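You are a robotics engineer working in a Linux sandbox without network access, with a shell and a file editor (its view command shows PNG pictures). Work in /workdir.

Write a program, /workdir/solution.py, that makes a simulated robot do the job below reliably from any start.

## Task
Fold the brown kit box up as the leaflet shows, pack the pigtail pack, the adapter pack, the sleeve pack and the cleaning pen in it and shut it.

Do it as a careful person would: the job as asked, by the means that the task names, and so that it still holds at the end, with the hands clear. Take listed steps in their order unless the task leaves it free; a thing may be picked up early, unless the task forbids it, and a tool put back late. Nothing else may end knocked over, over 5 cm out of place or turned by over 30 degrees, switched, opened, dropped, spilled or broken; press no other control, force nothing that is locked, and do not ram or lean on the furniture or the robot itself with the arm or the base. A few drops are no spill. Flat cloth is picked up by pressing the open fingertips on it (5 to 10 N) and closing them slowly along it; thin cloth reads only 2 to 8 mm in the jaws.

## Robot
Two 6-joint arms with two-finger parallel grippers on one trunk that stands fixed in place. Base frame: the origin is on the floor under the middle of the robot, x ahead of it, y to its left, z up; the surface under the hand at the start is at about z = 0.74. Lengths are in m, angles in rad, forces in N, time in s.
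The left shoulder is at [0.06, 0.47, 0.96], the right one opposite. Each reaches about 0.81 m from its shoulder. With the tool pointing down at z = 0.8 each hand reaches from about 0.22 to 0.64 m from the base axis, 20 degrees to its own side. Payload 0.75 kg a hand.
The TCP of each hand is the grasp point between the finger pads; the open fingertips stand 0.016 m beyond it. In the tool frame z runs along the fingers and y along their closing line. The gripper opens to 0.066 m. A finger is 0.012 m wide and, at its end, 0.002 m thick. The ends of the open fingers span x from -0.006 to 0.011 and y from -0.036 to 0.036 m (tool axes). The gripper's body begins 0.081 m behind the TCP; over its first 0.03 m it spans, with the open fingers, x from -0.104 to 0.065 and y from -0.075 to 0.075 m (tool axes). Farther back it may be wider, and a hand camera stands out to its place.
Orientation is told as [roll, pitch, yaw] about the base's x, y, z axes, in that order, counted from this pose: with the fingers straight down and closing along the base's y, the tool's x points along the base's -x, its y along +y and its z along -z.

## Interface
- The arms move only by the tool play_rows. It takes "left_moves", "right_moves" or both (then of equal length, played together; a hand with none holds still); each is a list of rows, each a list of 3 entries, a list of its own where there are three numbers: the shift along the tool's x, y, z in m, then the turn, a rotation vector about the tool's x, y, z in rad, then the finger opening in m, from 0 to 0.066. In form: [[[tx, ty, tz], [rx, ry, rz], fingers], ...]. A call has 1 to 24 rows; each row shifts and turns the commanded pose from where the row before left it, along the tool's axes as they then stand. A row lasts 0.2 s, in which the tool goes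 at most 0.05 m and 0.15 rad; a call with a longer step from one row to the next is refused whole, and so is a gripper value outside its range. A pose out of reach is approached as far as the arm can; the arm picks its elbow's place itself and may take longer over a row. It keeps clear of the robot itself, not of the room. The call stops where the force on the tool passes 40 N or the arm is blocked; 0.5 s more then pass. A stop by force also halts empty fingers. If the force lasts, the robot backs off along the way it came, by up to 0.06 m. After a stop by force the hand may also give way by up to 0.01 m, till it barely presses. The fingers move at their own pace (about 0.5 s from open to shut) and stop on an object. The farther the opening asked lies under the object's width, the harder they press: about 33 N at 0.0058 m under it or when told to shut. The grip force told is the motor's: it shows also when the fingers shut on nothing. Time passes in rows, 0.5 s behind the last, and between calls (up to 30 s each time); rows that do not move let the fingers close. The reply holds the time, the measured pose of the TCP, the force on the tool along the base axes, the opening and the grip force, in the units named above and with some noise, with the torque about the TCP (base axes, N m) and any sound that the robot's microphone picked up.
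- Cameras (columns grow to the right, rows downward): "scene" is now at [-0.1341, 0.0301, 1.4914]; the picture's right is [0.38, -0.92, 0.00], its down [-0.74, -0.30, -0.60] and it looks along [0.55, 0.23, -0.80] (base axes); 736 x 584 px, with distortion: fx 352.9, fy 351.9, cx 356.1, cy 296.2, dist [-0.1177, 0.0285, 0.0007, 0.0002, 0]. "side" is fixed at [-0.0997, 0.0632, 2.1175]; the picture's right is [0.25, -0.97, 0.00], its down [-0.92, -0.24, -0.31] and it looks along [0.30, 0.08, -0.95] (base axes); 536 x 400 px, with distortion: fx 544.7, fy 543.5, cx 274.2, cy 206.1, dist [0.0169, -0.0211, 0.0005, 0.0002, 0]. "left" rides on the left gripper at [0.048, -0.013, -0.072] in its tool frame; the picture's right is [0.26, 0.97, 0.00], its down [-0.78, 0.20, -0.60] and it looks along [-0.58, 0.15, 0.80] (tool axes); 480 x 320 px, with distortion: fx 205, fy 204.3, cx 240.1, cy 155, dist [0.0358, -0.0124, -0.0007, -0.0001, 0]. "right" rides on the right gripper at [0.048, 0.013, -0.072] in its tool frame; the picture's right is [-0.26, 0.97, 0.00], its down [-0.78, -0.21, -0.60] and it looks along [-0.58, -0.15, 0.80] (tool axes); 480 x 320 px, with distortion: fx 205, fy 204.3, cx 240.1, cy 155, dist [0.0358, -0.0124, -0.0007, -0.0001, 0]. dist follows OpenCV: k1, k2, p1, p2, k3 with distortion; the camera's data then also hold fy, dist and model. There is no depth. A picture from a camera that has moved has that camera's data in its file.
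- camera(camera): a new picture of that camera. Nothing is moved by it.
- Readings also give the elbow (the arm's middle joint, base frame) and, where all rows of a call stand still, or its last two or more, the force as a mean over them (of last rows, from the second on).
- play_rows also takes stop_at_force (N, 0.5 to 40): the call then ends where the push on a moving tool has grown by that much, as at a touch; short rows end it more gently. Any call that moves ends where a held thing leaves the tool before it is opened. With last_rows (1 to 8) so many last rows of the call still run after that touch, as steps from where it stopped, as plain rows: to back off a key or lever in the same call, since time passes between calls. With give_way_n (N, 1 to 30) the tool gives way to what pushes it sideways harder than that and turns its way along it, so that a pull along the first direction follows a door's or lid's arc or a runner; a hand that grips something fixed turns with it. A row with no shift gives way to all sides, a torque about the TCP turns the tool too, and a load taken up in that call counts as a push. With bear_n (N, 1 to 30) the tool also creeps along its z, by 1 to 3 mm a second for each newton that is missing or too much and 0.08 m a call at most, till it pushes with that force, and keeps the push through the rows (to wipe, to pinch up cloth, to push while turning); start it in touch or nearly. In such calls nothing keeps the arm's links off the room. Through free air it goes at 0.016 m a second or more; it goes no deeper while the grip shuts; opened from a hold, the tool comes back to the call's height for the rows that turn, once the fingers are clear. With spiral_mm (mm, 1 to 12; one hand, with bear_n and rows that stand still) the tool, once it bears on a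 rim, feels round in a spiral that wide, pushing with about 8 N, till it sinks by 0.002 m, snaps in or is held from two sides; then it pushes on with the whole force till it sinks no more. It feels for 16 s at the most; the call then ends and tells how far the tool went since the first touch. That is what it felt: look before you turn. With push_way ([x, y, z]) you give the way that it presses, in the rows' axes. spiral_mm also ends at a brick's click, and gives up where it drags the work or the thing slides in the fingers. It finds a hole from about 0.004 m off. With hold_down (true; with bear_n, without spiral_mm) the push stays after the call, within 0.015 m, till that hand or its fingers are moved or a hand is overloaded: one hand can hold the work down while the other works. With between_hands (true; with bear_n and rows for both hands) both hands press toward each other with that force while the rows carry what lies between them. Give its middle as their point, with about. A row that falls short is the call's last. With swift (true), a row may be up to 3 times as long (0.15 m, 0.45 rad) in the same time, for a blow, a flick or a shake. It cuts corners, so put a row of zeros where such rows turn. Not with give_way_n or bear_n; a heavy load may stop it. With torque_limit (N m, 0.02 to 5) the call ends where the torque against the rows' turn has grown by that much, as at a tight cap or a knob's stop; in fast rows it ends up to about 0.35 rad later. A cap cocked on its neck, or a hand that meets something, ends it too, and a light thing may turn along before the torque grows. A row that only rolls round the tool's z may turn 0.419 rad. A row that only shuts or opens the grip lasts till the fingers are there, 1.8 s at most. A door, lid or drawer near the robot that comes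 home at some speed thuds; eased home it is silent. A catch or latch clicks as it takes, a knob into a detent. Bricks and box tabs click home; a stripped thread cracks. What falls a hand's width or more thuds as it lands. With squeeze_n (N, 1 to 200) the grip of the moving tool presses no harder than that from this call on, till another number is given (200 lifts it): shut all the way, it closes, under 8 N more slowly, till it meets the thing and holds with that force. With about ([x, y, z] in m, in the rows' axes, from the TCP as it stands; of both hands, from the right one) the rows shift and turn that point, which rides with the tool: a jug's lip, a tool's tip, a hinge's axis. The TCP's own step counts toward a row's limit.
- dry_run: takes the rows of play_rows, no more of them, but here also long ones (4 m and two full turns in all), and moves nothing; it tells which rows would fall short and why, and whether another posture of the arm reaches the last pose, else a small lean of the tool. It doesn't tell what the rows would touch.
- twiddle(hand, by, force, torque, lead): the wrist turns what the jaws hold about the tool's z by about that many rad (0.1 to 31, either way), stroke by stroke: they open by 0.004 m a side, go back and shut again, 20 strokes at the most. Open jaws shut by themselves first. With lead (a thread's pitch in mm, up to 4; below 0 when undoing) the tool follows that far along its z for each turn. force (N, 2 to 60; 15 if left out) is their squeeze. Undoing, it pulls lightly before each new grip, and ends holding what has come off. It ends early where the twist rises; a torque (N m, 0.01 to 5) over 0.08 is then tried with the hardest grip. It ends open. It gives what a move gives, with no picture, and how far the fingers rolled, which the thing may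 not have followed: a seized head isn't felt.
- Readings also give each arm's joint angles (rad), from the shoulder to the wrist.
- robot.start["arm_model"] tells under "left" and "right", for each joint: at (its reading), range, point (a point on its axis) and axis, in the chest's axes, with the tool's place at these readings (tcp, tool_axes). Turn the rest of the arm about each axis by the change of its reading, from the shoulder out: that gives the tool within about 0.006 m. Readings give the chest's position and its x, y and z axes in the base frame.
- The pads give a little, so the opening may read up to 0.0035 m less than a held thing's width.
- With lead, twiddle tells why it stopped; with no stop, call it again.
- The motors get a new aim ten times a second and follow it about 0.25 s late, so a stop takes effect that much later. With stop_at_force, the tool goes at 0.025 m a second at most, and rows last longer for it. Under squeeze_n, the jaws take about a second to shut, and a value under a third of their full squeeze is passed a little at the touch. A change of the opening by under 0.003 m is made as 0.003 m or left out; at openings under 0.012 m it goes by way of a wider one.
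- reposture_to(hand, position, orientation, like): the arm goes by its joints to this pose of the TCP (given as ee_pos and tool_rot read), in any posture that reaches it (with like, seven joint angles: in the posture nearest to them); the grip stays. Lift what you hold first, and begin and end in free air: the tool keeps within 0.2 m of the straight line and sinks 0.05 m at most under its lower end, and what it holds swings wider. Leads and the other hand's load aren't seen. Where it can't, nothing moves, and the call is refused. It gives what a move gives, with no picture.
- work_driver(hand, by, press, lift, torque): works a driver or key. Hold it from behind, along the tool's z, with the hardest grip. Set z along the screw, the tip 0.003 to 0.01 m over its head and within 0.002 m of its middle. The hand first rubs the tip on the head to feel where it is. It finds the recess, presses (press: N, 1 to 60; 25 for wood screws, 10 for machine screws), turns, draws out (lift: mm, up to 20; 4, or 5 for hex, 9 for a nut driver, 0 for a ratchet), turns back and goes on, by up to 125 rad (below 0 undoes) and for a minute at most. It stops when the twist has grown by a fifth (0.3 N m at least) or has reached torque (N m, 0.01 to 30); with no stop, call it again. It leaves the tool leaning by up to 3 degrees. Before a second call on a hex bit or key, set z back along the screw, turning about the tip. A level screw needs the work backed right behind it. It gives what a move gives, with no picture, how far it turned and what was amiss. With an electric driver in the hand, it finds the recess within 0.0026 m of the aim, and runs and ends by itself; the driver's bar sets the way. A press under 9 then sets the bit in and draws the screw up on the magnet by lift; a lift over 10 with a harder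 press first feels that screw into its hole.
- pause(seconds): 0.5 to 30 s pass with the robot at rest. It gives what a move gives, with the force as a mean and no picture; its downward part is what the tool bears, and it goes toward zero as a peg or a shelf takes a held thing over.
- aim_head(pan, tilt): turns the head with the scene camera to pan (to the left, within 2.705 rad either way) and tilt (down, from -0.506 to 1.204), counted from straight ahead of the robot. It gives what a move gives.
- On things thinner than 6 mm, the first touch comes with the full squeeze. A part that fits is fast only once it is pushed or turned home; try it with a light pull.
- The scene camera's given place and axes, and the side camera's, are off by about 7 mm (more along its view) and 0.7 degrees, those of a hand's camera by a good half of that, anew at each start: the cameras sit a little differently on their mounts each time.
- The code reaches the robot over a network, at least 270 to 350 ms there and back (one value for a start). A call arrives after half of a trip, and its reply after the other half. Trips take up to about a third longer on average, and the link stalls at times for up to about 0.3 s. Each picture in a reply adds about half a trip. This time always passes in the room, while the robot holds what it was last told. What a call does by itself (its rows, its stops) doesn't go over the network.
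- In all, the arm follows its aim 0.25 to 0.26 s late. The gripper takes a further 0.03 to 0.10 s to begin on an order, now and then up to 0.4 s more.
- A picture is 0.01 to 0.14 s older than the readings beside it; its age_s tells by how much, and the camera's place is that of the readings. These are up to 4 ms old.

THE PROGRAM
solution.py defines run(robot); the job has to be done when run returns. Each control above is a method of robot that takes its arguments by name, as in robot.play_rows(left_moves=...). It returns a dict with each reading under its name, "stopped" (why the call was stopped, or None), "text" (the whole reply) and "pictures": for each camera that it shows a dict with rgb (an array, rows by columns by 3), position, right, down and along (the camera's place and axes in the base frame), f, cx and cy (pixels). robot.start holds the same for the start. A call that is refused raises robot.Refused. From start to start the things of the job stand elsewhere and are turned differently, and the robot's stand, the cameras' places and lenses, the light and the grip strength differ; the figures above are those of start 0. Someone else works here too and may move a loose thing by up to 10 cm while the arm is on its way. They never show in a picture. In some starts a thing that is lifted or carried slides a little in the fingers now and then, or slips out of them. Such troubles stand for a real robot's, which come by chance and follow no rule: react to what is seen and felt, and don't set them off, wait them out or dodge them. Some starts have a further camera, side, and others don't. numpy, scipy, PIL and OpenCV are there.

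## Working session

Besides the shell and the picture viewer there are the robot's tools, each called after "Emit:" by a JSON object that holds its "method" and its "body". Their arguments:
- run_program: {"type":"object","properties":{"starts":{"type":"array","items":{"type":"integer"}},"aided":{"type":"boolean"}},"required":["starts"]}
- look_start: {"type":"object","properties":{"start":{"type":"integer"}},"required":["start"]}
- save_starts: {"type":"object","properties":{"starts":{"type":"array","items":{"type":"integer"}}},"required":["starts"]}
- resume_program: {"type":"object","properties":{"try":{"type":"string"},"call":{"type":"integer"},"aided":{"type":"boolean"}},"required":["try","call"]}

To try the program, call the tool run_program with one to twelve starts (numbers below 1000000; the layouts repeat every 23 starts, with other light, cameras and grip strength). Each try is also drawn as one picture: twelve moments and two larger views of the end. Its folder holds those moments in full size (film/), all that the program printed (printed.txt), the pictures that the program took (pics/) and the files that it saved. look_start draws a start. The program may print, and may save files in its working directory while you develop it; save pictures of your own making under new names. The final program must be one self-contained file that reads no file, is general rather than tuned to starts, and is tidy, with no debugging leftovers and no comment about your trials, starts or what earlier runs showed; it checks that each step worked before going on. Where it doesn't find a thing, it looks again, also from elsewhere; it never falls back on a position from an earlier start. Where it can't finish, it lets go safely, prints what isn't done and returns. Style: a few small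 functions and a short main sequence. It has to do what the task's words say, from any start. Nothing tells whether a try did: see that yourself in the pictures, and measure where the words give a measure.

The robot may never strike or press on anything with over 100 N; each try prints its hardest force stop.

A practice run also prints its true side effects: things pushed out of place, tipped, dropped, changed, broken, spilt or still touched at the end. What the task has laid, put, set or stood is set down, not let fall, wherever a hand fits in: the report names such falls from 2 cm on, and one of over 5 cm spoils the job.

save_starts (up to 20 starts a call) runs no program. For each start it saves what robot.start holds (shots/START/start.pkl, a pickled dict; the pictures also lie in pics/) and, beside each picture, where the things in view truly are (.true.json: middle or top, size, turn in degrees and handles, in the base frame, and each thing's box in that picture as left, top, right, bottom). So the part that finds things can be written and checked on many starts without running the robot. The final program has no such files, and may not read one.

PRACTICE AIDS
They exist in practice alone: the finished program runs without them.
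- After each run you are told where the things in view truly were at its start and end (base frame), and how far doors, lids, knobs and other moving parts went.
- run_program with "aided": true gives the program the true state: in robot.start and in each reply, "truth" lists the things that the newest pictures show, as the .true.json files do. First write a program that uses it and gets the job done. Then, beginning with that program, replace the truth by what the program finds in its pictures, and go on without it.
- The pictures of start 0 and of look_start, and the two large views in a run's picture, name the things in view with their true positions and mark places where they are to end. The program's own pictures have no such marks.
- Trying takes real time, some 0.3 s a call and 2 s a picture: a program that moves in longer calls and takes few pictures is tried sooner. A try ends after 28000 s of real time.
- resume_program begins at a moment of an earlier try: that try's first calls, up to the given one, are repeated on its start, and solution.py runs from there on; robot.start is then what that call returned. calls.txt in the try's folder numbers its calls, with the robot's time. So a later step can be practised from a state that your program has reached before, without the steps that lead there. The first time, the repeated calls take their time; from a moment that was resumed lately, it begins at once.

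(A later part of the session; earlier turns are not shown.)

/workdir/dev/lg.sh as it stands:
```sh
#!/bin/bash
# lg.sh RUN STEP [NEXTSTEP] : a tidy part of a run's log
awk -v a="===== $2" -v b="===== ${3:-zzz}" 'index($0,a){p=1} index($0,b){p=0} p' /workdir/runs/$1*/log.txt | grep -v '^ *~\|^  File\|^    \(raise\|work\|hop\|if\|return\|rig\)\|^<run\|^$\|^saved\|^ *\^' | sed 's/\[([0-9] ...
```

```bash
cd /workdir; cp -r src old/src_127; W=150 dev/lg.sh 127_start205 pack | head -30; grep -n "^items" runs/127_start205/log.txt | cut -c1-200; echo; W=130 dev/lg.sh 127_start326 fold_ears | head -24
```

```text
===== pack
located [0.364 0.182] -2.9 {}  
station 0.34 0.07 [0.34 0.06] -3.0 0.013
station 0.34 0.07 [0.34 0.06] 0.0 0.013
located [0.364 0.182] -3.0 {}  
   pressed left 14 9.0 [-1.  -0.6 19. ]
station 0.34 0.07 [0.34 0.06] 0.0 0.013
station 0.34 0.07 [0.34 0.06] -3.0 0.013
station 0.34 0.07 [0.34 0.06] 0.0 0.013
station 0.34 0.07 [0.34 0.06] -3.0 0.013
   lag left [-0.  2.  2.] [0.34 0.06] -3.0
located [0.354 0.081] -0.8 {}  
located [0.354 0.081] -0.8 {}  
   pressed left 14 9.0 [-0.5  0.1 19.2]
station 0.34 0.07 [0.34 0.06] 0.0 0.013
station 0.34 0.07 [0.34 0.06] -1.0 0.013
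station 0.34 0.07 [0.34 0.06] 0.0 0.013
station 0.34 0.07 [0.34 0.06] -1.0 0.013
located [0.354 0.081] -0.8 {}  
   pressed right 15 9.5 [1.7 1.8 3.1]
   lag left [-0.  1.  1.] [0.34 0.06] 0.0
   lag right [-2. -0.  1.] [0.34 0.06] 0.0
located [0.344 0.062] 0.9 {}  
   pressed left 14 9.0 [ 0.7 -0.6 13.9]
station 0.34 0.07 [0.34 0.06] 0.0 0.013
station 0.34 0.07 [0.34 0.06] 1.0 0.012
station 0.34 0.07 [0.34 0.06] 0.0 0.013
station 0.34 0.07 [0.34 0.06] 1.0 0.012
   cle [(0.67, array([ 0.386, -0.203, -0.524]))]
   ada [(0.57, array([ 0.496, -0.152, -0.444]))]
26:items {'cle': array([ 0.386, -0.203, -0.524]), 'ada': array([ 0.496, -0.152, -0.444]), 'pig': array([ 0.633, -0.137,  0.962]), 'sle': array([ 0.243, -0.241,  0.065])}
269:items {'cle': array([ 0.386, -0.203, -0.524]), 'ada': array([ 0.496, -0.152, -0.444]), 'pig': array([ 0.633, -0.137,  0.962]), 'sle': array([ 0.243, -0.241,  0.045])}
280:items {'cle': array([ 0.386, -0.203, -0.524]), 'ada': array([ 0.496, -0.152, -0.444]), 'pig': array([ 0.723, -0.128,  0.942]), 'sle': array([ 0.243, -0.241,  0.045])}
288:items {'cle': array([ 0.386, -0.203, -0.544]), 'ada': array([ 0.496, -0.152, -0.444]), 'pig': array([ 0.722, -0.128,  0.942]), 'sle': array([ 0.243, -0.242,  0.065])}
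296:items {'cle': array([ 0.386, -0.203, -0.524]), 'ada': array([ 0.496, -0.152, -0.444]), 'pig': array([ 0.723, -0.128,  0.942]), 'sle': array([ 0.243, -0.241,  0.065])}
304:items {'cle': array([ 0.386, -0.203, -0.524]), 'ada': array([ 0.496, -0.152, -0.444]), 'pig': array([ 0.723, -0.128,  0.942]), 'sle': array([ 0.243, -0.241,  0.065])}

===== fold_ears
station 0.36 0.195 [0.35  0.085] 35.0 0.012
station 0.36 0.195 [0.345 0.065] 30.0 0.004
located [0.382 0.034] 34.8 {}  
   pressed right 16 10.0 [ 3.   0.  21.2]
station 0.36 0.195 [0.345 0.065] 30.0 0.004
station 0.36 0.195 [0.35  0.085] 35.0 0.011
station 0.36 0.195 [0.345 0.065] 30.0 0.004
station 0.36 0.195 [0.35  0.085] 35.0 0.011
located [0.382 0.033] 34.7 {}  
   pressed left 14 9.0 [-2.   2.1 17.2]
   lag right [ 3. -2.  0.] [0.345 0.065] 30.0
   lag left [-2.  1. -2.] [0.345 0.065] 30.0
located [0.349 0.061] 30.5 {}  
   pressed right 16 10.0 [-0.3 -0.8 19. ]
station 0.36 0.195 [0.345 0.065] 30.0 0.004
station 0.36 0.195 [0.345 0.065] 31.0 0.003
station 0.36 0.195 [0.345 0.065] 30.0 0.004
station 0.36 0.195 [0.345 0.065] 31.0 0.003
located [0.349 0.061] 30.5 {}  
FAILED fold the ears in the left hand does not reach [ 0.282 -0.083  0.773] 
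station 0.36 0.195 [0.345 0.065] 31.0 0.003
FAILED fold the ears in the left hand does not reach [ 0.282 -0.083  0.867] 
station 0.36 0.195 [0.345 0.065] 31.0 0.003
```

```bash
cd /workdir; W=200 dev/lg.sh 127_start372 near_wing | grep -v "^station" | head -40; echo; W=200 dev/lg.sh 127_start303 near_wing lift_lid | grep "STOP\|FAILED\|seated\|folded"
```

```text
===== near_wing
located [ 0.423 -0.073] 17.7 {}  
located [ 0.426 -0.075] 17.3 {}  
   pressed left 14 9.0 [ 3.5 -2.9 13.9]
located [ 0.426 -0.075] 17.4 {}  
   pressed right 15 9.2 [-1.4 -1.4 19.4]
   lag left [ 0.  1. -0.] [ 0.468 -0.135] 20.0
   lag right [-5. -0. -2.] [ 0.468 -0.135] 20.0
located [ 0.471 -0.133] 20.7 {}  
   pressed left 14 8.8 [ 4.4 -3.8 14.8]
located [ 0.471 -0.132] 20.8 {}  
   pressed right 20 12.0 [14.6 16.8 22.8]
located [ 0.466 -0.137] 21.5 {}  
1572 seated gf 7.7 shift 0.0  [44 -3  0] [-15  -2   4] F [16 -9 12] w59.1 
1574 lifted gf 0.1  [-2 -1 30] [-58  -5  36] F [ 0  0 -6] w55.9 
located [ 0.464 -0.135] 21.6 {}  
   pressed right 20 11.6 [ 0.6  3.3 23.9]
located [ 0.46  -0.139] 22.6 {}  
1601 seated gf 8.0 shift 0.0  [44 -2  0] [-15  -2   5] F [17 -1  6] w59.1 
1604 lifted gf 3.9  [32 -1 28] [-25  -1  33] F [10 -4 -3] w57.7 
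1606 set  [46 -2 10] [-9 -1 15] F [ 1 -5  2] w55.9 
located [ 0.459 -0.139] 22.4 {}  
   STOP 1608.3 None left hand short: row 3 (row 3: the arm would meet the robot's body; short by 0.004 m and 0.052 rad)
FAILED fold the near wing the left hand was stopped: None  work(rig, arm, [mark(width + 10, 3, leans[0]), mark(width, 2, leans[0], (0, 0, -2))] + arc[:upright], 8, wait=1)
located [ 0.459 -0.136] 22.3 {}  
located [ 0.459 -0.136] 22.5 {}  
   pressed right 20 9.5 [-1.6 -1.  21.4]
   lag right [-1.  0. -2.] [ 0.468 -0.135] 22.0
located [ 0.464 -0.135] 22.1 {}  
   pressed right 20 11.0 [ 1.6  2.6 22.2]
   STOP 1660.9 None left hand short: row 2 (row 2: the arm would meet the robot's body; short by 0.003 m and 0.07 rad)
FAILED fold the near wing the left hand was stopped: None  work(rig, arm, [mark(width + 10, 3, leans[0]), mark(width, 2, leans[0], (0, 0, -2))] + arc[:upright], 8, wait=1)
located [ 0.464 -0.135] 22.0 {}  
located [ 0.464 -0.135] 22.1 {}  
   pressed right 20 11.8 [ 9.6 11.  22.2]
   STOP 1698.9 None left hand short: row 2 (row 2: the arm would meet the robot's body; short by 0.003 m and 0.052 rad)
FAILED fold the near wing the left hand was stopped: None  work(rig, arm, [mark(width + 10, 3, leans[0]), mark(width, 2, leans[0], (0, 0, -2))] + arc[:upright], 8, wait=1)
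located [ 0.463 -0.138] 22.3 {}  
located [ 0.463 -0.137] 22.4 {}  
   pressed right 20 11.4 [ 0.   2.7 22.7]

1658 seated gf 8.5 shift 0.0  [45 -4  0] [-14  -3   5] F [ 19 -16  14] w59.6 
1688 seated gf 8.3 shift 0.0  [45 -2 -1] [-15  -2   5] F [19 -7 10] w59.6 
   STOP 1695.8 None left hand short: row 3 (row 3: the arm would meet the robot's body; short by 0.004 m and 0.052 rad)
FAILED fold the near wing the left hand was stopped: None  work(rig, arm, [mark(width + 10, 3, leans[0]), mark(width, 2, leans[0], (0, 0, -2))] + arc[:upright], 8, wait=1)
   STOP 1735.0 None left hand short: row 2 (row 2: the arm would meet the robot's body; short by 0.003 m and 0.052 rad)
FAILED fold the near wing the left hand was stopped: None  work(rig, arm, [mark(width + 10, 3, leans[0]), mark(width, 2, leans[0], (0, 0, -2))] + arc[:upright], 8, wait=1)
1796 folded gf 1.2  [-24  -2   7] [-79  -1  14] F [ 3  2 24] w55.9 
```

```bash
cd /workdir; ls; wc -l src/*; cat src/58_room.py
```

```text
dev
mk.py
old
pics
runs
shots
solution.py
src
start0
   56 src/05_debug.py
  101 src/10_geom.py
  265 src/20_arm.py
   53 src/30_view.py
  142 src/40_blank.py
  139 src/45_box.py
   57 src/50_survey.py
  134 src/55_items.py
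   90 src/58_room.py
  160 src/59_moves.py
  193 src/60_fold.py
  159 src/65_front.py
  210 src/70_pack.py
  140 src/75_close.py
   40 src/80_main.py
 1939 total


# ---------------------------------------------------------------- room to work in

def off_leaflet(rig, points):
    """How far points are in front of the leaflet or beside it."""
    behind, aside, up = np.moveaxis(place(np.linalg.inv(rig.leaflet), points), -1, 0)
    return np.maximum(0.577 * up - behind, np.abs(aside) - 0.21)


def off_edge(rig, points):
    """How far points are inside the table's edges."""
    return (rig.edges[:, 3] - points @ rig.edges[:, :3].T).min(-1)


def give(arm, poses, push):
    """How far an arm's soft first joint yields to a push along the fingers' closing line."""
    radius = (poses[..., :3, 3] - arm.points[0]) * (1, 1, 0)
    return push * np.abs(np.cross(radius, poses[..., :3, 1]) @ Z) * np.linalg.norm(radius, axis=-1) / STIFFNESS[0]


def room(rig, arm, poses, grip=OPEN, push=0):
    """For tool poses, how far the arm is from the end of its reach and of its give, and the hand from the platform, the leaflet and the table's edge."""
    points = hand_points(poses, grip)
    sunk = 0 if grip else 0.06  # shut fingers are there to press, and for that the command lies lower
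    platform = (points[..., ::2] - PLATFORM - (0.005, sunk)).max(-1)
    wrist = poses[..., :3, 3] - 0.2 * poses[..., :3, 2] - arm.points[1]
    reach = 0.594 + np.minimum(wrist[..., 2], 0) / 3 - np.linalg.norm(wrist, axis=-1)
    return np.min([reach, 0.065 - give(arm, poses, push), platform.min(-1), off_leaflet(rig, points).min(-1) - 0.005, off_edge(rig, points[..., 0, :]) + 0.01], 0)


def reaching(rig, arm, points, *wanted):
    """A wanted attitude, or else the most upright one, in which the shut fingertips reach some points from above; or None."""
    for rotation in (*wanted, *(tool(spin, lean, spin) for lean in (0, 15, -15, 25, -30, 35, 45) for spin in (0, 25, -25, 50, -50))):
        poses = np.array([tip_at(point + up * Z, rotation) for point in points for up in (0, 0.08)])
        if room(rig, arm, poses, 0).min() > 0 and all(arm.posture(pose) is not None for pose in poses):
            return rotation
    return None


def off_item(name, pose, points):
    """How far points are from an item, seen from above."""
    length, width, _ = ITEMS[name]
    local = np.abs(place(np.linalg.inv(on_table(*pose)), points)[..., :2])
    return (local - (length / 2000 + 0.02 * (name == "cleaning pen"), width / 2000)).max(-1)


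def off_items(rig, points, but=None):
    return np.min([np.ones(points.shape[:-1])] + [off_item(name, pose, points) for name, pose in rig.items.items() if name != but], 0)


class Site(NamedTuple):
    """Near where the box is to lie, and what has to be reached there: each an arm, its pose on the box, its opening and maybe its push."""
    x: float
    y: float
    hands: list

    def room(self, rig, boxes):
        return np.min([room(rig, arm, boxes @ pose, *rest) for arm, pose, *rest in self.hands], 0)


def misfit(rig, site, boxes):
    """How far poses of the box are from a site; much more where the hands lack room, the floor is off the table or the card meets something."""
    card = np.vstack([place(pose, SLABS[name][0][:len(PANELS[name][3])]) for name, pose in panel_poses(np.eye(4), rig.folds).items()])
    points = card @ np.swapaxes(boxes[:, :3, :3], 1, 2) + boxes[:, None, :3, 3]
    platform = np.where(card[:, 2] > 0.015, points[..., 0] - PLATFORM[0], 1)
    clear = np.minimum(np.minimum(platform, off_leaflet(rig, points)).min(1), off_edge(rig, points[:, :4]).min(1) + 0.015)
    distance = np.linalg.norm(boxes[:, :2, 3] - (site.x, site.y), axis=1)
    return distance + 12 * np.maximum(0.003 - clear, 0) + 6 * np.maximum(0.008 - site.room(rig, boxes), 0)


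def station(rig, site, turning=False):
    """The pose for the box that serves a site best."""
    shifts = np.array(list(product(np.arange(-0.08, 0.101, 0.005), np.arange(-0.22, 0.061, 0.01), [0])))
    found = []
    for yaw in np.radians(np.arange(-20, 36, 5)) if turning else [yaw_of(rig.box)]:
        boxes = np.tile(on_table(site.x, site.y, yaw), (len(shifts), 1, 1))
        boxes[:, :3, 3] += shifts
        cost = misfit(rig, site, boxes) + 0.15 * (abs(yaw) + abs(yaw - yaw_of(rig.box)) / 2) + 0.6 * max(yaw - np.pi / 6, 0)
        found.append((cost.min(), boxes[cost.argmin()]))
    best = min(found, key=lambda choice: choice[0])[1]
    debug("station", site.x, site.y, best[:2, 3], np.degrees(yaw_of(best)).round(), round(float(site.room(rig, best)), 3))
    return best


def off_site(rig, site, turning=False):
    """How much better the box could lie for a site, counted at most as the way that it would have to go."""
    best = station(rig, site, turning)
    (now, then), way = misfit(rig, site, np.array([rig.box, best])), between(rig.box, best)
    return min(now - then, np.linalg.norm(way[3:]) + 0.3 * abs(way[2]))
```

```bash
cd /workdir; cat src/59_moves.py src/60_fold.py
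```

```text
# ---------------------------------------------------------------- moves about the box (lengths in mm, angles in degrees)

def spot(base, point, rotation, side=0.0):
    """The tool pose with the fingertips, or a point aside of them, at a point of a frame."""
    return base @ tip_at(np.divide(point, 1000), rotation, side / 1000)


def pushing(pose, base, force, grip=None):
    return Mark(pose, base[:3, :3] @ force, grip)


def raised(pose, height):
    """The pose straight above, with the fingertips at least so high over the table."""
    return frame(pose[:3, :3], pose[:3, 3] + Z * max(0, TABLE + height / 1000 - place(pose, Z * TIP)[2]))


def handy(arm, *poses):
    """The spin, none or half a turn, with which the wrist does not roll to its end in some poses."""
    turned = [arm.posture(pose @ frame(turn(Z * np.pi))) for pose in poses]
    return 180 * any(q is not None and abs(q[5]) < 0.29 for q in turned)


def work(rig, arm, marks, step, **options):
    """Take one hand through marks, by so many mm a row."""
    if not rig.move({arm: marks}, step / 1000, **options):
        raise Failed(f"the {arm.name} hand was stopped: {rig.reply['stopped']}")


def set_grip(rig, arm, opening, squeeze=200):
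    arm.grip = min(opening / 1000, OPEN)
    rig.move({arm: [Mark(arm.goal, arm.push)]}, wait=2 if squeeze == 200 else 8, squeeze_n=squeeze)


def let_go(rig, arm):
    """Ease off what a hand presses on."""
    if arm.push.any():
        work(rig, arm, [arm.goal, frame(position=0.01 * Z) @ arm.goal], 5)


def hop(rig, arm, pose, grip, height=85):
    """Go up, over and down to a pose."""
    let_go(rig, arm)
    rig.go(arm, raised(arm.goal, height))
    rig.go(arm, raised(pose, height), grip=grip)
    work(rig, arm, [pose], 16)
    arm.learn()


def backed(pose, distance):
    return pose @ frame(position=-distance * Z)


def release(rig, arm, grip):
    """Stop pushing, open the fingers and draw them back."""
    if arm.push.any():
        work(rig, arm, [arm.goal], 5)
    set_grip(rig, arm, 1000 * grip)
    rig.go(arm, backed(arm.goal, 0.025), raised(backed(arm.goal, 0.025), 90), step=0.02)


def aside(rig, arm):
    """Take a hand out of the way."""
    let_go(rig, arm)
    if np.linalg.norm(between(arm.goal, parked(arm))) > 0.05:
        rig.go(arm, raised(arm.goal, 110), parked(arm))


def withdraw(rig):
    """Let go and take both hands away, last the one that holds the box down."""
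    for arm in sorted(rig.arms, key=lambda arm: -arm.push[2]):
        with suppress(Failed, rig.robot.Refused):
            if arm.goal[2, 3] < TABLE + 0.12:
                release(rig, arm, arm.width + 0.02 * (arm.width > 0.001))
        with suppress(Failed, rig.robot.Refused):
            aside(rig, arm)


def other(rig, arm):
    return rig.left if arm is rig.right else rig.right


class Hold(NamedTuple):
    """Where and how a hand presses the box on the table with shut fingertips."""
    hand: str
    point: tuple
    rotation: np.ndarray
    force: float = 20

    def on(self, rig):
        return getattr(rig, self.hand), spot(np.eye(4), self.point, self.rotation), 0

    def pose(self, rig, box):
        """The tool's pose for a pose of the box, in another attitude where the hand has no room."""
        tip = place(box, np.divide(self.point, 1000))
        rotation = reaching(rig, getattr(rig, self.hand), [tip], box[:3, :3] @ self.rotation)
        if rotation is None:
            raise Failed(f"the {self.hand} hand does not reach the box")
        return tip_at(tip, rotation)


def press(rig, arm, pose, force):
    """Press down at a pose; the second half of the force is set by what the first half reads."""
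    work(rig, arm, [Mark(pose, arm.push), Mark(pose, -force / 2 * Z)], 4, wait=1)
    more = np.clip(force + 4 - arm.force[2], -4, force / 2 + 2)
    work(rig, arm, [Mark(pose, arm.push - more * Z)], 4)
    debug('   pressed', arm.name, force, round(more, 1), arm.force)


def hold(rig, how):
    """Press on the box, after a last look from just above whether it is still there."""
    arm = getattr(rig, how.hand)
    for _ in range(3):
        hop(rig, arm, frame(position=0.014 * Z) @ how.pose(rig, rig.box), 0, max(85, how.point[2] + 50))
        if locate(rig) < 0.015:
            return press(rig, arm, spot(rig.box, how.point, rig.box[:3, :3].T @ arm.goal[:3, :3]), how.force)
    raise Failed("the box does not stay in its place")


def brace(rig, arm, base, force=7):
    """Let a hand that presses on the card lean against a push that will come toward a crease."""
    work(rig, arm, [Mark(arm.goal, arm.push[2] * Z + force * base[:3, 0])], 4, wait=1)
    work(rig, arm, [Mark(arm.goal, arm.push + np.clip(0.7 * (arm.force[2] - 24), -4, 6) * Z)], 4)


def slide(rig, holds, target):
    """Draw the box to a pose with the hands that press on it. The soft arms lag, and catch up as they ease off."""
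    way, paths = between(rig.box, target), {}
    parts = np.linspace(0, 1, 2 + int((np.linalg.norm(way[3:]) + 0.25 * abs(way[2])) / 0.008))
    for how in holds:
        arm = getattr(rig, how.hand)
        tips = np.array([fingertips(rig.box @ nudge(way * part) @ np.linalg.solve(rig.box, arm.goal)) for part in parts])
        turning = between(arm.goal, how.pose(rig, target))[:3]
        poses = [tip_at(tip, arm.goal[:3, :3] @ turn(turning * part)) for tip, part in zip(tips, parts)]
        pushes = arm.push[2] * (Z - 0.2 * unit(np.gradient(tips, axis=0)))
        paths[arm] = [*map(Mark, poses, pushes), *(Mark(poses[-1], part * pushes[-1]) for part in np.linspace(1, 0.1, 10))]
    rig.move(paths, 0.012)
    for arm in paths:
        debug('   lag', arm.name, (1000 * (fingertips(arm.goal) - fingertips(arm.pose))).round(), target[:2, 3], np.degrees(yaw_of(target)).round())
        let_go(rig, arm)
    rig.box = target


def bring(rig, site, holder, helper=None, within=0.007):
    """Slide the box to a site and hold it there. It takes a second hand to turn it, or where it swings round behind one."""
    rig.site, rig.holder = site, holder
    for slides in range(5):
        hold(rig, holder)
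        target, unturned = station(rig, site, helper is not None), station(rig, site)
        off, apart = min(off_site(rig, site, helper is not None), off_site(rig, site)), between(unturned, target)
        askew = abs(apart[2]) > np.radians(4)
        if slides == 4 or off <= within and not askew:
            return require(off < 0.02, "the box could not be slid")
        if helper and (askew or np.linalg.norm(apart[3:]) > 0.02 or slides and off > 0.015):
            hold(rig, helper)
            slide(rig, [holder, helper], target)
            aside(rig, getattr(rig, helper.hand))
        else:
            slide(rig, [holder], unturned)


# ---------------------------------------------------------------- folding a panel that lies flat

def crease_frame(box, name, along=0):
    """The frame on the table under a flat panel's hinge, with x across the panel."""
    _, point, bearing, _ = PANELS[name]
    return box @ frame(turn(Z * np.radians(bearing)), np.r_[point, 0] / 1000) @ frame(position=Y * along / 1000)


def sprung_back(angle):
    """The angle that a crease keeps after it was bent to an angle."""
    return 0.57 * (angle - 11)


def finger(base, attitude, x, z, lean=5, push=(0, 0, 0), grip=56, outer=1):
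    """The mark for the outer (or the inner) fingertip at a point of a crease's frame, leant from an attitude toward the hinge."""
    rotation = turn(Y * np.radians(lean)) @ attitude
    return pushing(spot(base, (x, 0, z), rotation, outer * grip / 2 * np.sign(rotation[0, 1])), base, push, grip / 1000)


def at_edge(arm, name, width, spin, along=0):
    """What a site has to leave room for if a panel is to be lifted there."""
    return arm, finger(crease_frame(np.eye(4), name, along), tool(spin), width + 8, 0).pose, 0.056, 11


def stroke(rig, arm, base, attitude, lean, width, angle, force, push):
    """Bear on a panel's edge with one finger and carry it up without a halt. Tells whether the finger still feels it."""
    mark, outside = partial(finger, base, attitude, lean=lean), arm.goal
    seat = [mark(width, -0.5, push=(-part * force, 0, -3)) for part in (0, 1)]
    work(rig, arm, [Mark(frame(position=-0.0125 * Z) @ outside, -3 * Z), *seat], 4, wait=1)
    shift = np.clip(1000 * (place(arm.pose, Z * TIP) - place(arm.goal, Z * TIP)) @ base[:3, 0] + 1.5, -10, 0)
    snap(rig, 'seated gf %.1f shift %.1f' % (arm.grip_force, shift), arm, base, ())
    arc = np.linspace(0, angle, angle // 4)[1:]
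    work(rig, arm, [mark(width * cos(a) + shift, width * sin(a), push=(-np.interp(a, (22, 36), (force, push)), 0, 0)) for a in arc], 8)
    kept = arm.grip_force > 0.6
    snap(rig, 'lifted gf %.1f' % arm.grip_force, arm, base, ())
    work(rig, arm, [mark(width * cos(angle) + shift, width * sin(angle)), frame(position=Z * (width * sin(angle) - 12) / 1000) @ outside, outside], 10)
    return kept


def lift(rig, arm, name, width, attitude, along=0, angle=44, lean=5, clear=9, push=6):
    """Lift a panel's edge so that its crease sets a little; the other hand holds the box down."""
    for force in (10.7, 11, 12, 12, 14, 14):
        brace(rig, other(rig, arm), crease_frame(rig.box, name))
        locate(rig)
        base = crease_frame(rig.box, name, along)
        hop(rig, arm, finger(base, attitude, width + clear, 12, lean).pose, 0.056)
        if stroke(rig, arm, base, attitude, lean, width, angle, force, push):
            return snap(rig, 'set', arm, base)
        rig.go(arm, raised(arm.goal, 85))
        bring(rig, rig.site, rig.holder, within=0.01)
    raise Failed(f"the {name} could not be lifted")


def push_over(rig, arm, base, width, attitude, angle, leans):
    """Get a finger under a lifted panel and push it round its hinge. Tells whether the finger felt it when about upright."""
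    mark = partial(finger, base, attitude)

    def under(a, force=3):
        radius = width - min(0.3 * a, 11)
        x, z = radius * cos(a) + 1.5 * sin(a), 1.5 + radius * sin(a) - 1.5 * cos(a)
        push = -force * sin(a) - np.interp(a, (30, 60), (6, 0)) * (force > 0), 0, force * cos(a) * (a > 10)
        return mark(x, max(z, 3), np.interp(a, (0, angle), leans), push)

    angles = np.linspace(0, angle, angle // 8)
    arc, upright = [under(a) for a in angles], np.sum(angles + leans[1] < 125)
    work(rig, arm, [mark(width + 10, 3, leans[0]), mark(width, 2, leans[0], (0, 0, -2))] + arc[:upright], 8, wait=1)
    felt = arm.grip_force > 0.35
    snap(rig, 'upright gf %.1f' % arm.grip_force, arm, base, ())
    if felt:
        work(rig, arm, arc[upright:] + [under(angle, 9)] * (angle > 160), 8, wait=1)
    snap(rig, 'folded gf %.1f' % arm.grip_force, arm, base)
    start = angle if felt else angles[upright - 1]
    work(rig, arm, [under(a, 0) for a in np.linspace(start, 0.5 * angle, 6)] + [mark(width * cos(0.5 * angle) + 22, width - 8, leans[0])], 12)
    return felt


def fold(rig, arm, name, width, spin, angle, along=(0, 0), roll=0, leans=(8, 8)):
    """Lift a flat panel at one place along its crease, and push it over at another."""
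    def pushed():
        return push_over(rig, arm, crease_frame(rig.box, name, along[1]), width, tool(spin + half, roll, -spin), angle, leans)

    ajar, half = name in rig.folds, handy(arm, finger(crease_frame(rig.box, name), tool(spin), width, 0).pose)
    if ajar:
        hop(rig, arm, finger(crease_frame(rig.box, name, along[1]), tool(spin + half), width + 10, 12).pose, 0.056)
    if not (ajar and pushed()):
        lift(rig, arm, name, width, tool(spin + half), along[0])
        rig.folds[name] = 20
        locate(rig)
        require(pushed(), f"the {name} slipped off the finger")
    rig.folds[name] = sprung_back(angle)
    aside(rig, arm)
    snap(rig, name, arm)


# ---------------------------------------------------------------- sides and ears

FRONT_END = Hold("right", (0, -178, 6), tool(-10, 38, 80), 16)
FLOOR_FRONT = Hold("right", (0, -72, 6), tool(-10, 38, 80))
FLOOR_BACK = Hold("left", (0, 72, 6), tool(-20, 38, -110))
BACK_WALL = Hold("left", (70, 120, 6), tool(0, 20, -90), 14)


def rear_hold(rig, site):
    """The left hand's hold behind the tray: on the lid, but nearer where the lid is or will be under the robot's platform."""
    boxes = rig.box, station(rig, site, True)
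    free = [point for point in ((0, 230, 6), (55, 190, 6)) if all(place(box, np.divide(point, 1000))[0] > 0.25 for box in boxes)]
    return Hold("left", free[0] if free else (55, 125, 6), tool(0, 25, -90), 14)


def settle(rig, site, holder, in_front, within=0.007):
    """Hold the box down at a site; from afar it is first brought there with one hand behind the tray and one in front."""
    locate(rig)
    way = between(rig.box, station(rig, site, True))
    if np.linalg.norm(way[3:]) > 0.05 or abs(way[2]) > np.radians(6):
        aside(rig, rig.right)
        bring(rig, site, rear_hold(rig, site), in_front)
        aside(rig, rig.left)
    bring(rig, site, holder, within=within)


def side_site(rig, end):
    """Where a side is raised: by the left hand, or else by the right where only that has room."""
    s, x = ENDS[end], 0.372 - 0.027 * ENDS[end]
    usual = Site(x, 0.195, [at_edge(rig.left, end + " side", 53, 90 * s, 20 * s), FLOOR_FRONT.on(rig)])
    swapped = Site(x, 0.195, [at_edge(rig.right, end + " side", 68, -90 * s, -20 * s), FLOOR_BACK.on(rig)])
    return max(usual, swapped, key=lambda site: min(site.room(rig, station(rig, site, True)), 0))


def place_blank(rig):
    bring(rig, side_site(rig, "far"), FRONT_END, BACK_WALL)


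def raise_side(rig, end):
    site = side_site(rig, end)
    arm = site.hands[0][0]
    s, holds = (ENDS[end], (FLOOR_FRONT, rear_hold(rig, site))) if arm is rig.left else (-ENDS[end], (FLOOR_BACK, FRONT_END))
    aside(rig, arm)
    bring(rig, site, *holds)
    fold(rig, arm, end + " side", 53.2, 90 * s, 140, (-20 * s, 20 * s))


def fold_ear(rig, arm, sx, sy, angle):
    """Sweep an ear round with one finger, then squeeze it toward its side so that it stays in."""
    def behind(a, upright, gap, grip, half=0):
        up, inward = np.array([sx * cos(upright), 0, sin(upright)]), np.array([-sx * sin(upright), 0, cos(upright)])
        way, back = cos(a) * sy * Y + sin(a) * inward, sin(a) * sy * Y - cos(a) * inward
        point = np.array([sx * 91.5, sy * 88.2, 1.5]) + 26 * up + 35 * way + gap * back
        return Mark(spot(rig.box, point, tool(sx * sy * min(a * 2 / 3, 90) + half), cos(half) * sy * grip / 2), grip=grip / 1000)

    half = handy(arm, *(behind(a, 72, 9, 40).pose for a in np.linspace(0, angle, 8)))
    hop(rig, arm, behind(0, 72, 33, 66, half).pose, OPEN)
    stages = np.array([(0, 72, 16, 66), (90, 72, 9, 62), (135, 78, 4, 40), (150, 86, 3, 26), (168, 90, 2, 13)])
    sweep = [behind(a, *(np.interp(a, stages[:, 0], s) for s in stages.T[1:]), half) for a in np.linspace(0, angle, angle // 11)]
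    rig.move({arm: sweep}, 0.009, wait=1)
    snap(rig, 'ear', arm)
    work(rig, arm, [sweep[-3], raised(sweep[-3].pose, 70)], 8)


def ear_is_in(rig, view, name):
    """Whether an ear is folded in: a far one then bares the table, and the top edge of a near one draws its line over the floor."""
    def pixels(x, ys, angle):
        points = np.array([(x, y, 1.5) for y in ys]) * (*np.sign(PANELS[name][1]), 1) / 1000
        return view.project(place(panel_poses(rig.box, {**rig.folds, name: angle})[name], points))

    def line(angle):
        edge = pixels(143, range(105, 128, 2), angle)
        across = np.arange(-2, 2.1, 0.5)[:, None] * unit(edge[-1] - edge[0])[::-1] * (1, -1)
        return np.median(np.ptp(np.log(sample(view.colour.sum(2), edge[:, None] + across) + 30), axis=1))

    debug('   ear', name, np.median(sample(card_map(view), pixels(120, range(120, 134), 0))).round(2), round(max(map(line, range(50, 106, 3))) - max(map(line, range(-6, 7, 3))), 2))
    if name.startswith("far"):
        return np.median(sample(card_map(view), pixels(120, range(120, 134), 0))) <= 0
    return max(map(line, range(50, 106, 3))) > max(map(line, range(-6, 7, 3))) - 0.1


def fold_ears(rig):
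    ears = {f"{end} {part} ear": angle for part, angle in (("front", 122), ("back", 170)) for end in ENDS}
    for name, angle in ears.items():
        sx, sy = np.sign(PANELS[name][1])
        site = Site(0.36, 0.195, [FRONT_END.on(rig), (rig.left, spot(np.eye(4), (131 * sx, 90 * sy, 20), tool()), OPEN)])
        if off_site(rig, site) > 0.02 or site.room(rig, rig.box) < 0.003 or rig.holder is not FRONT_END or not rig.right.push.any():
            aside(rig, rig.left)
            bring(rig, site, FRONT_END, rear_hold(rig, site))
        locate(rig)
        fold_ear(rig, rig.left, sx, sy, angle)
        rig.folds[name] = sprung_back(angle)
    withdraw(rig)
    snap(rig, 'ears', rig.left)
    locate(rig)
    view = rig.look()
    require(all(ear_is_in(rig, view, name) for name in ears), "an ear is not folded in")
```

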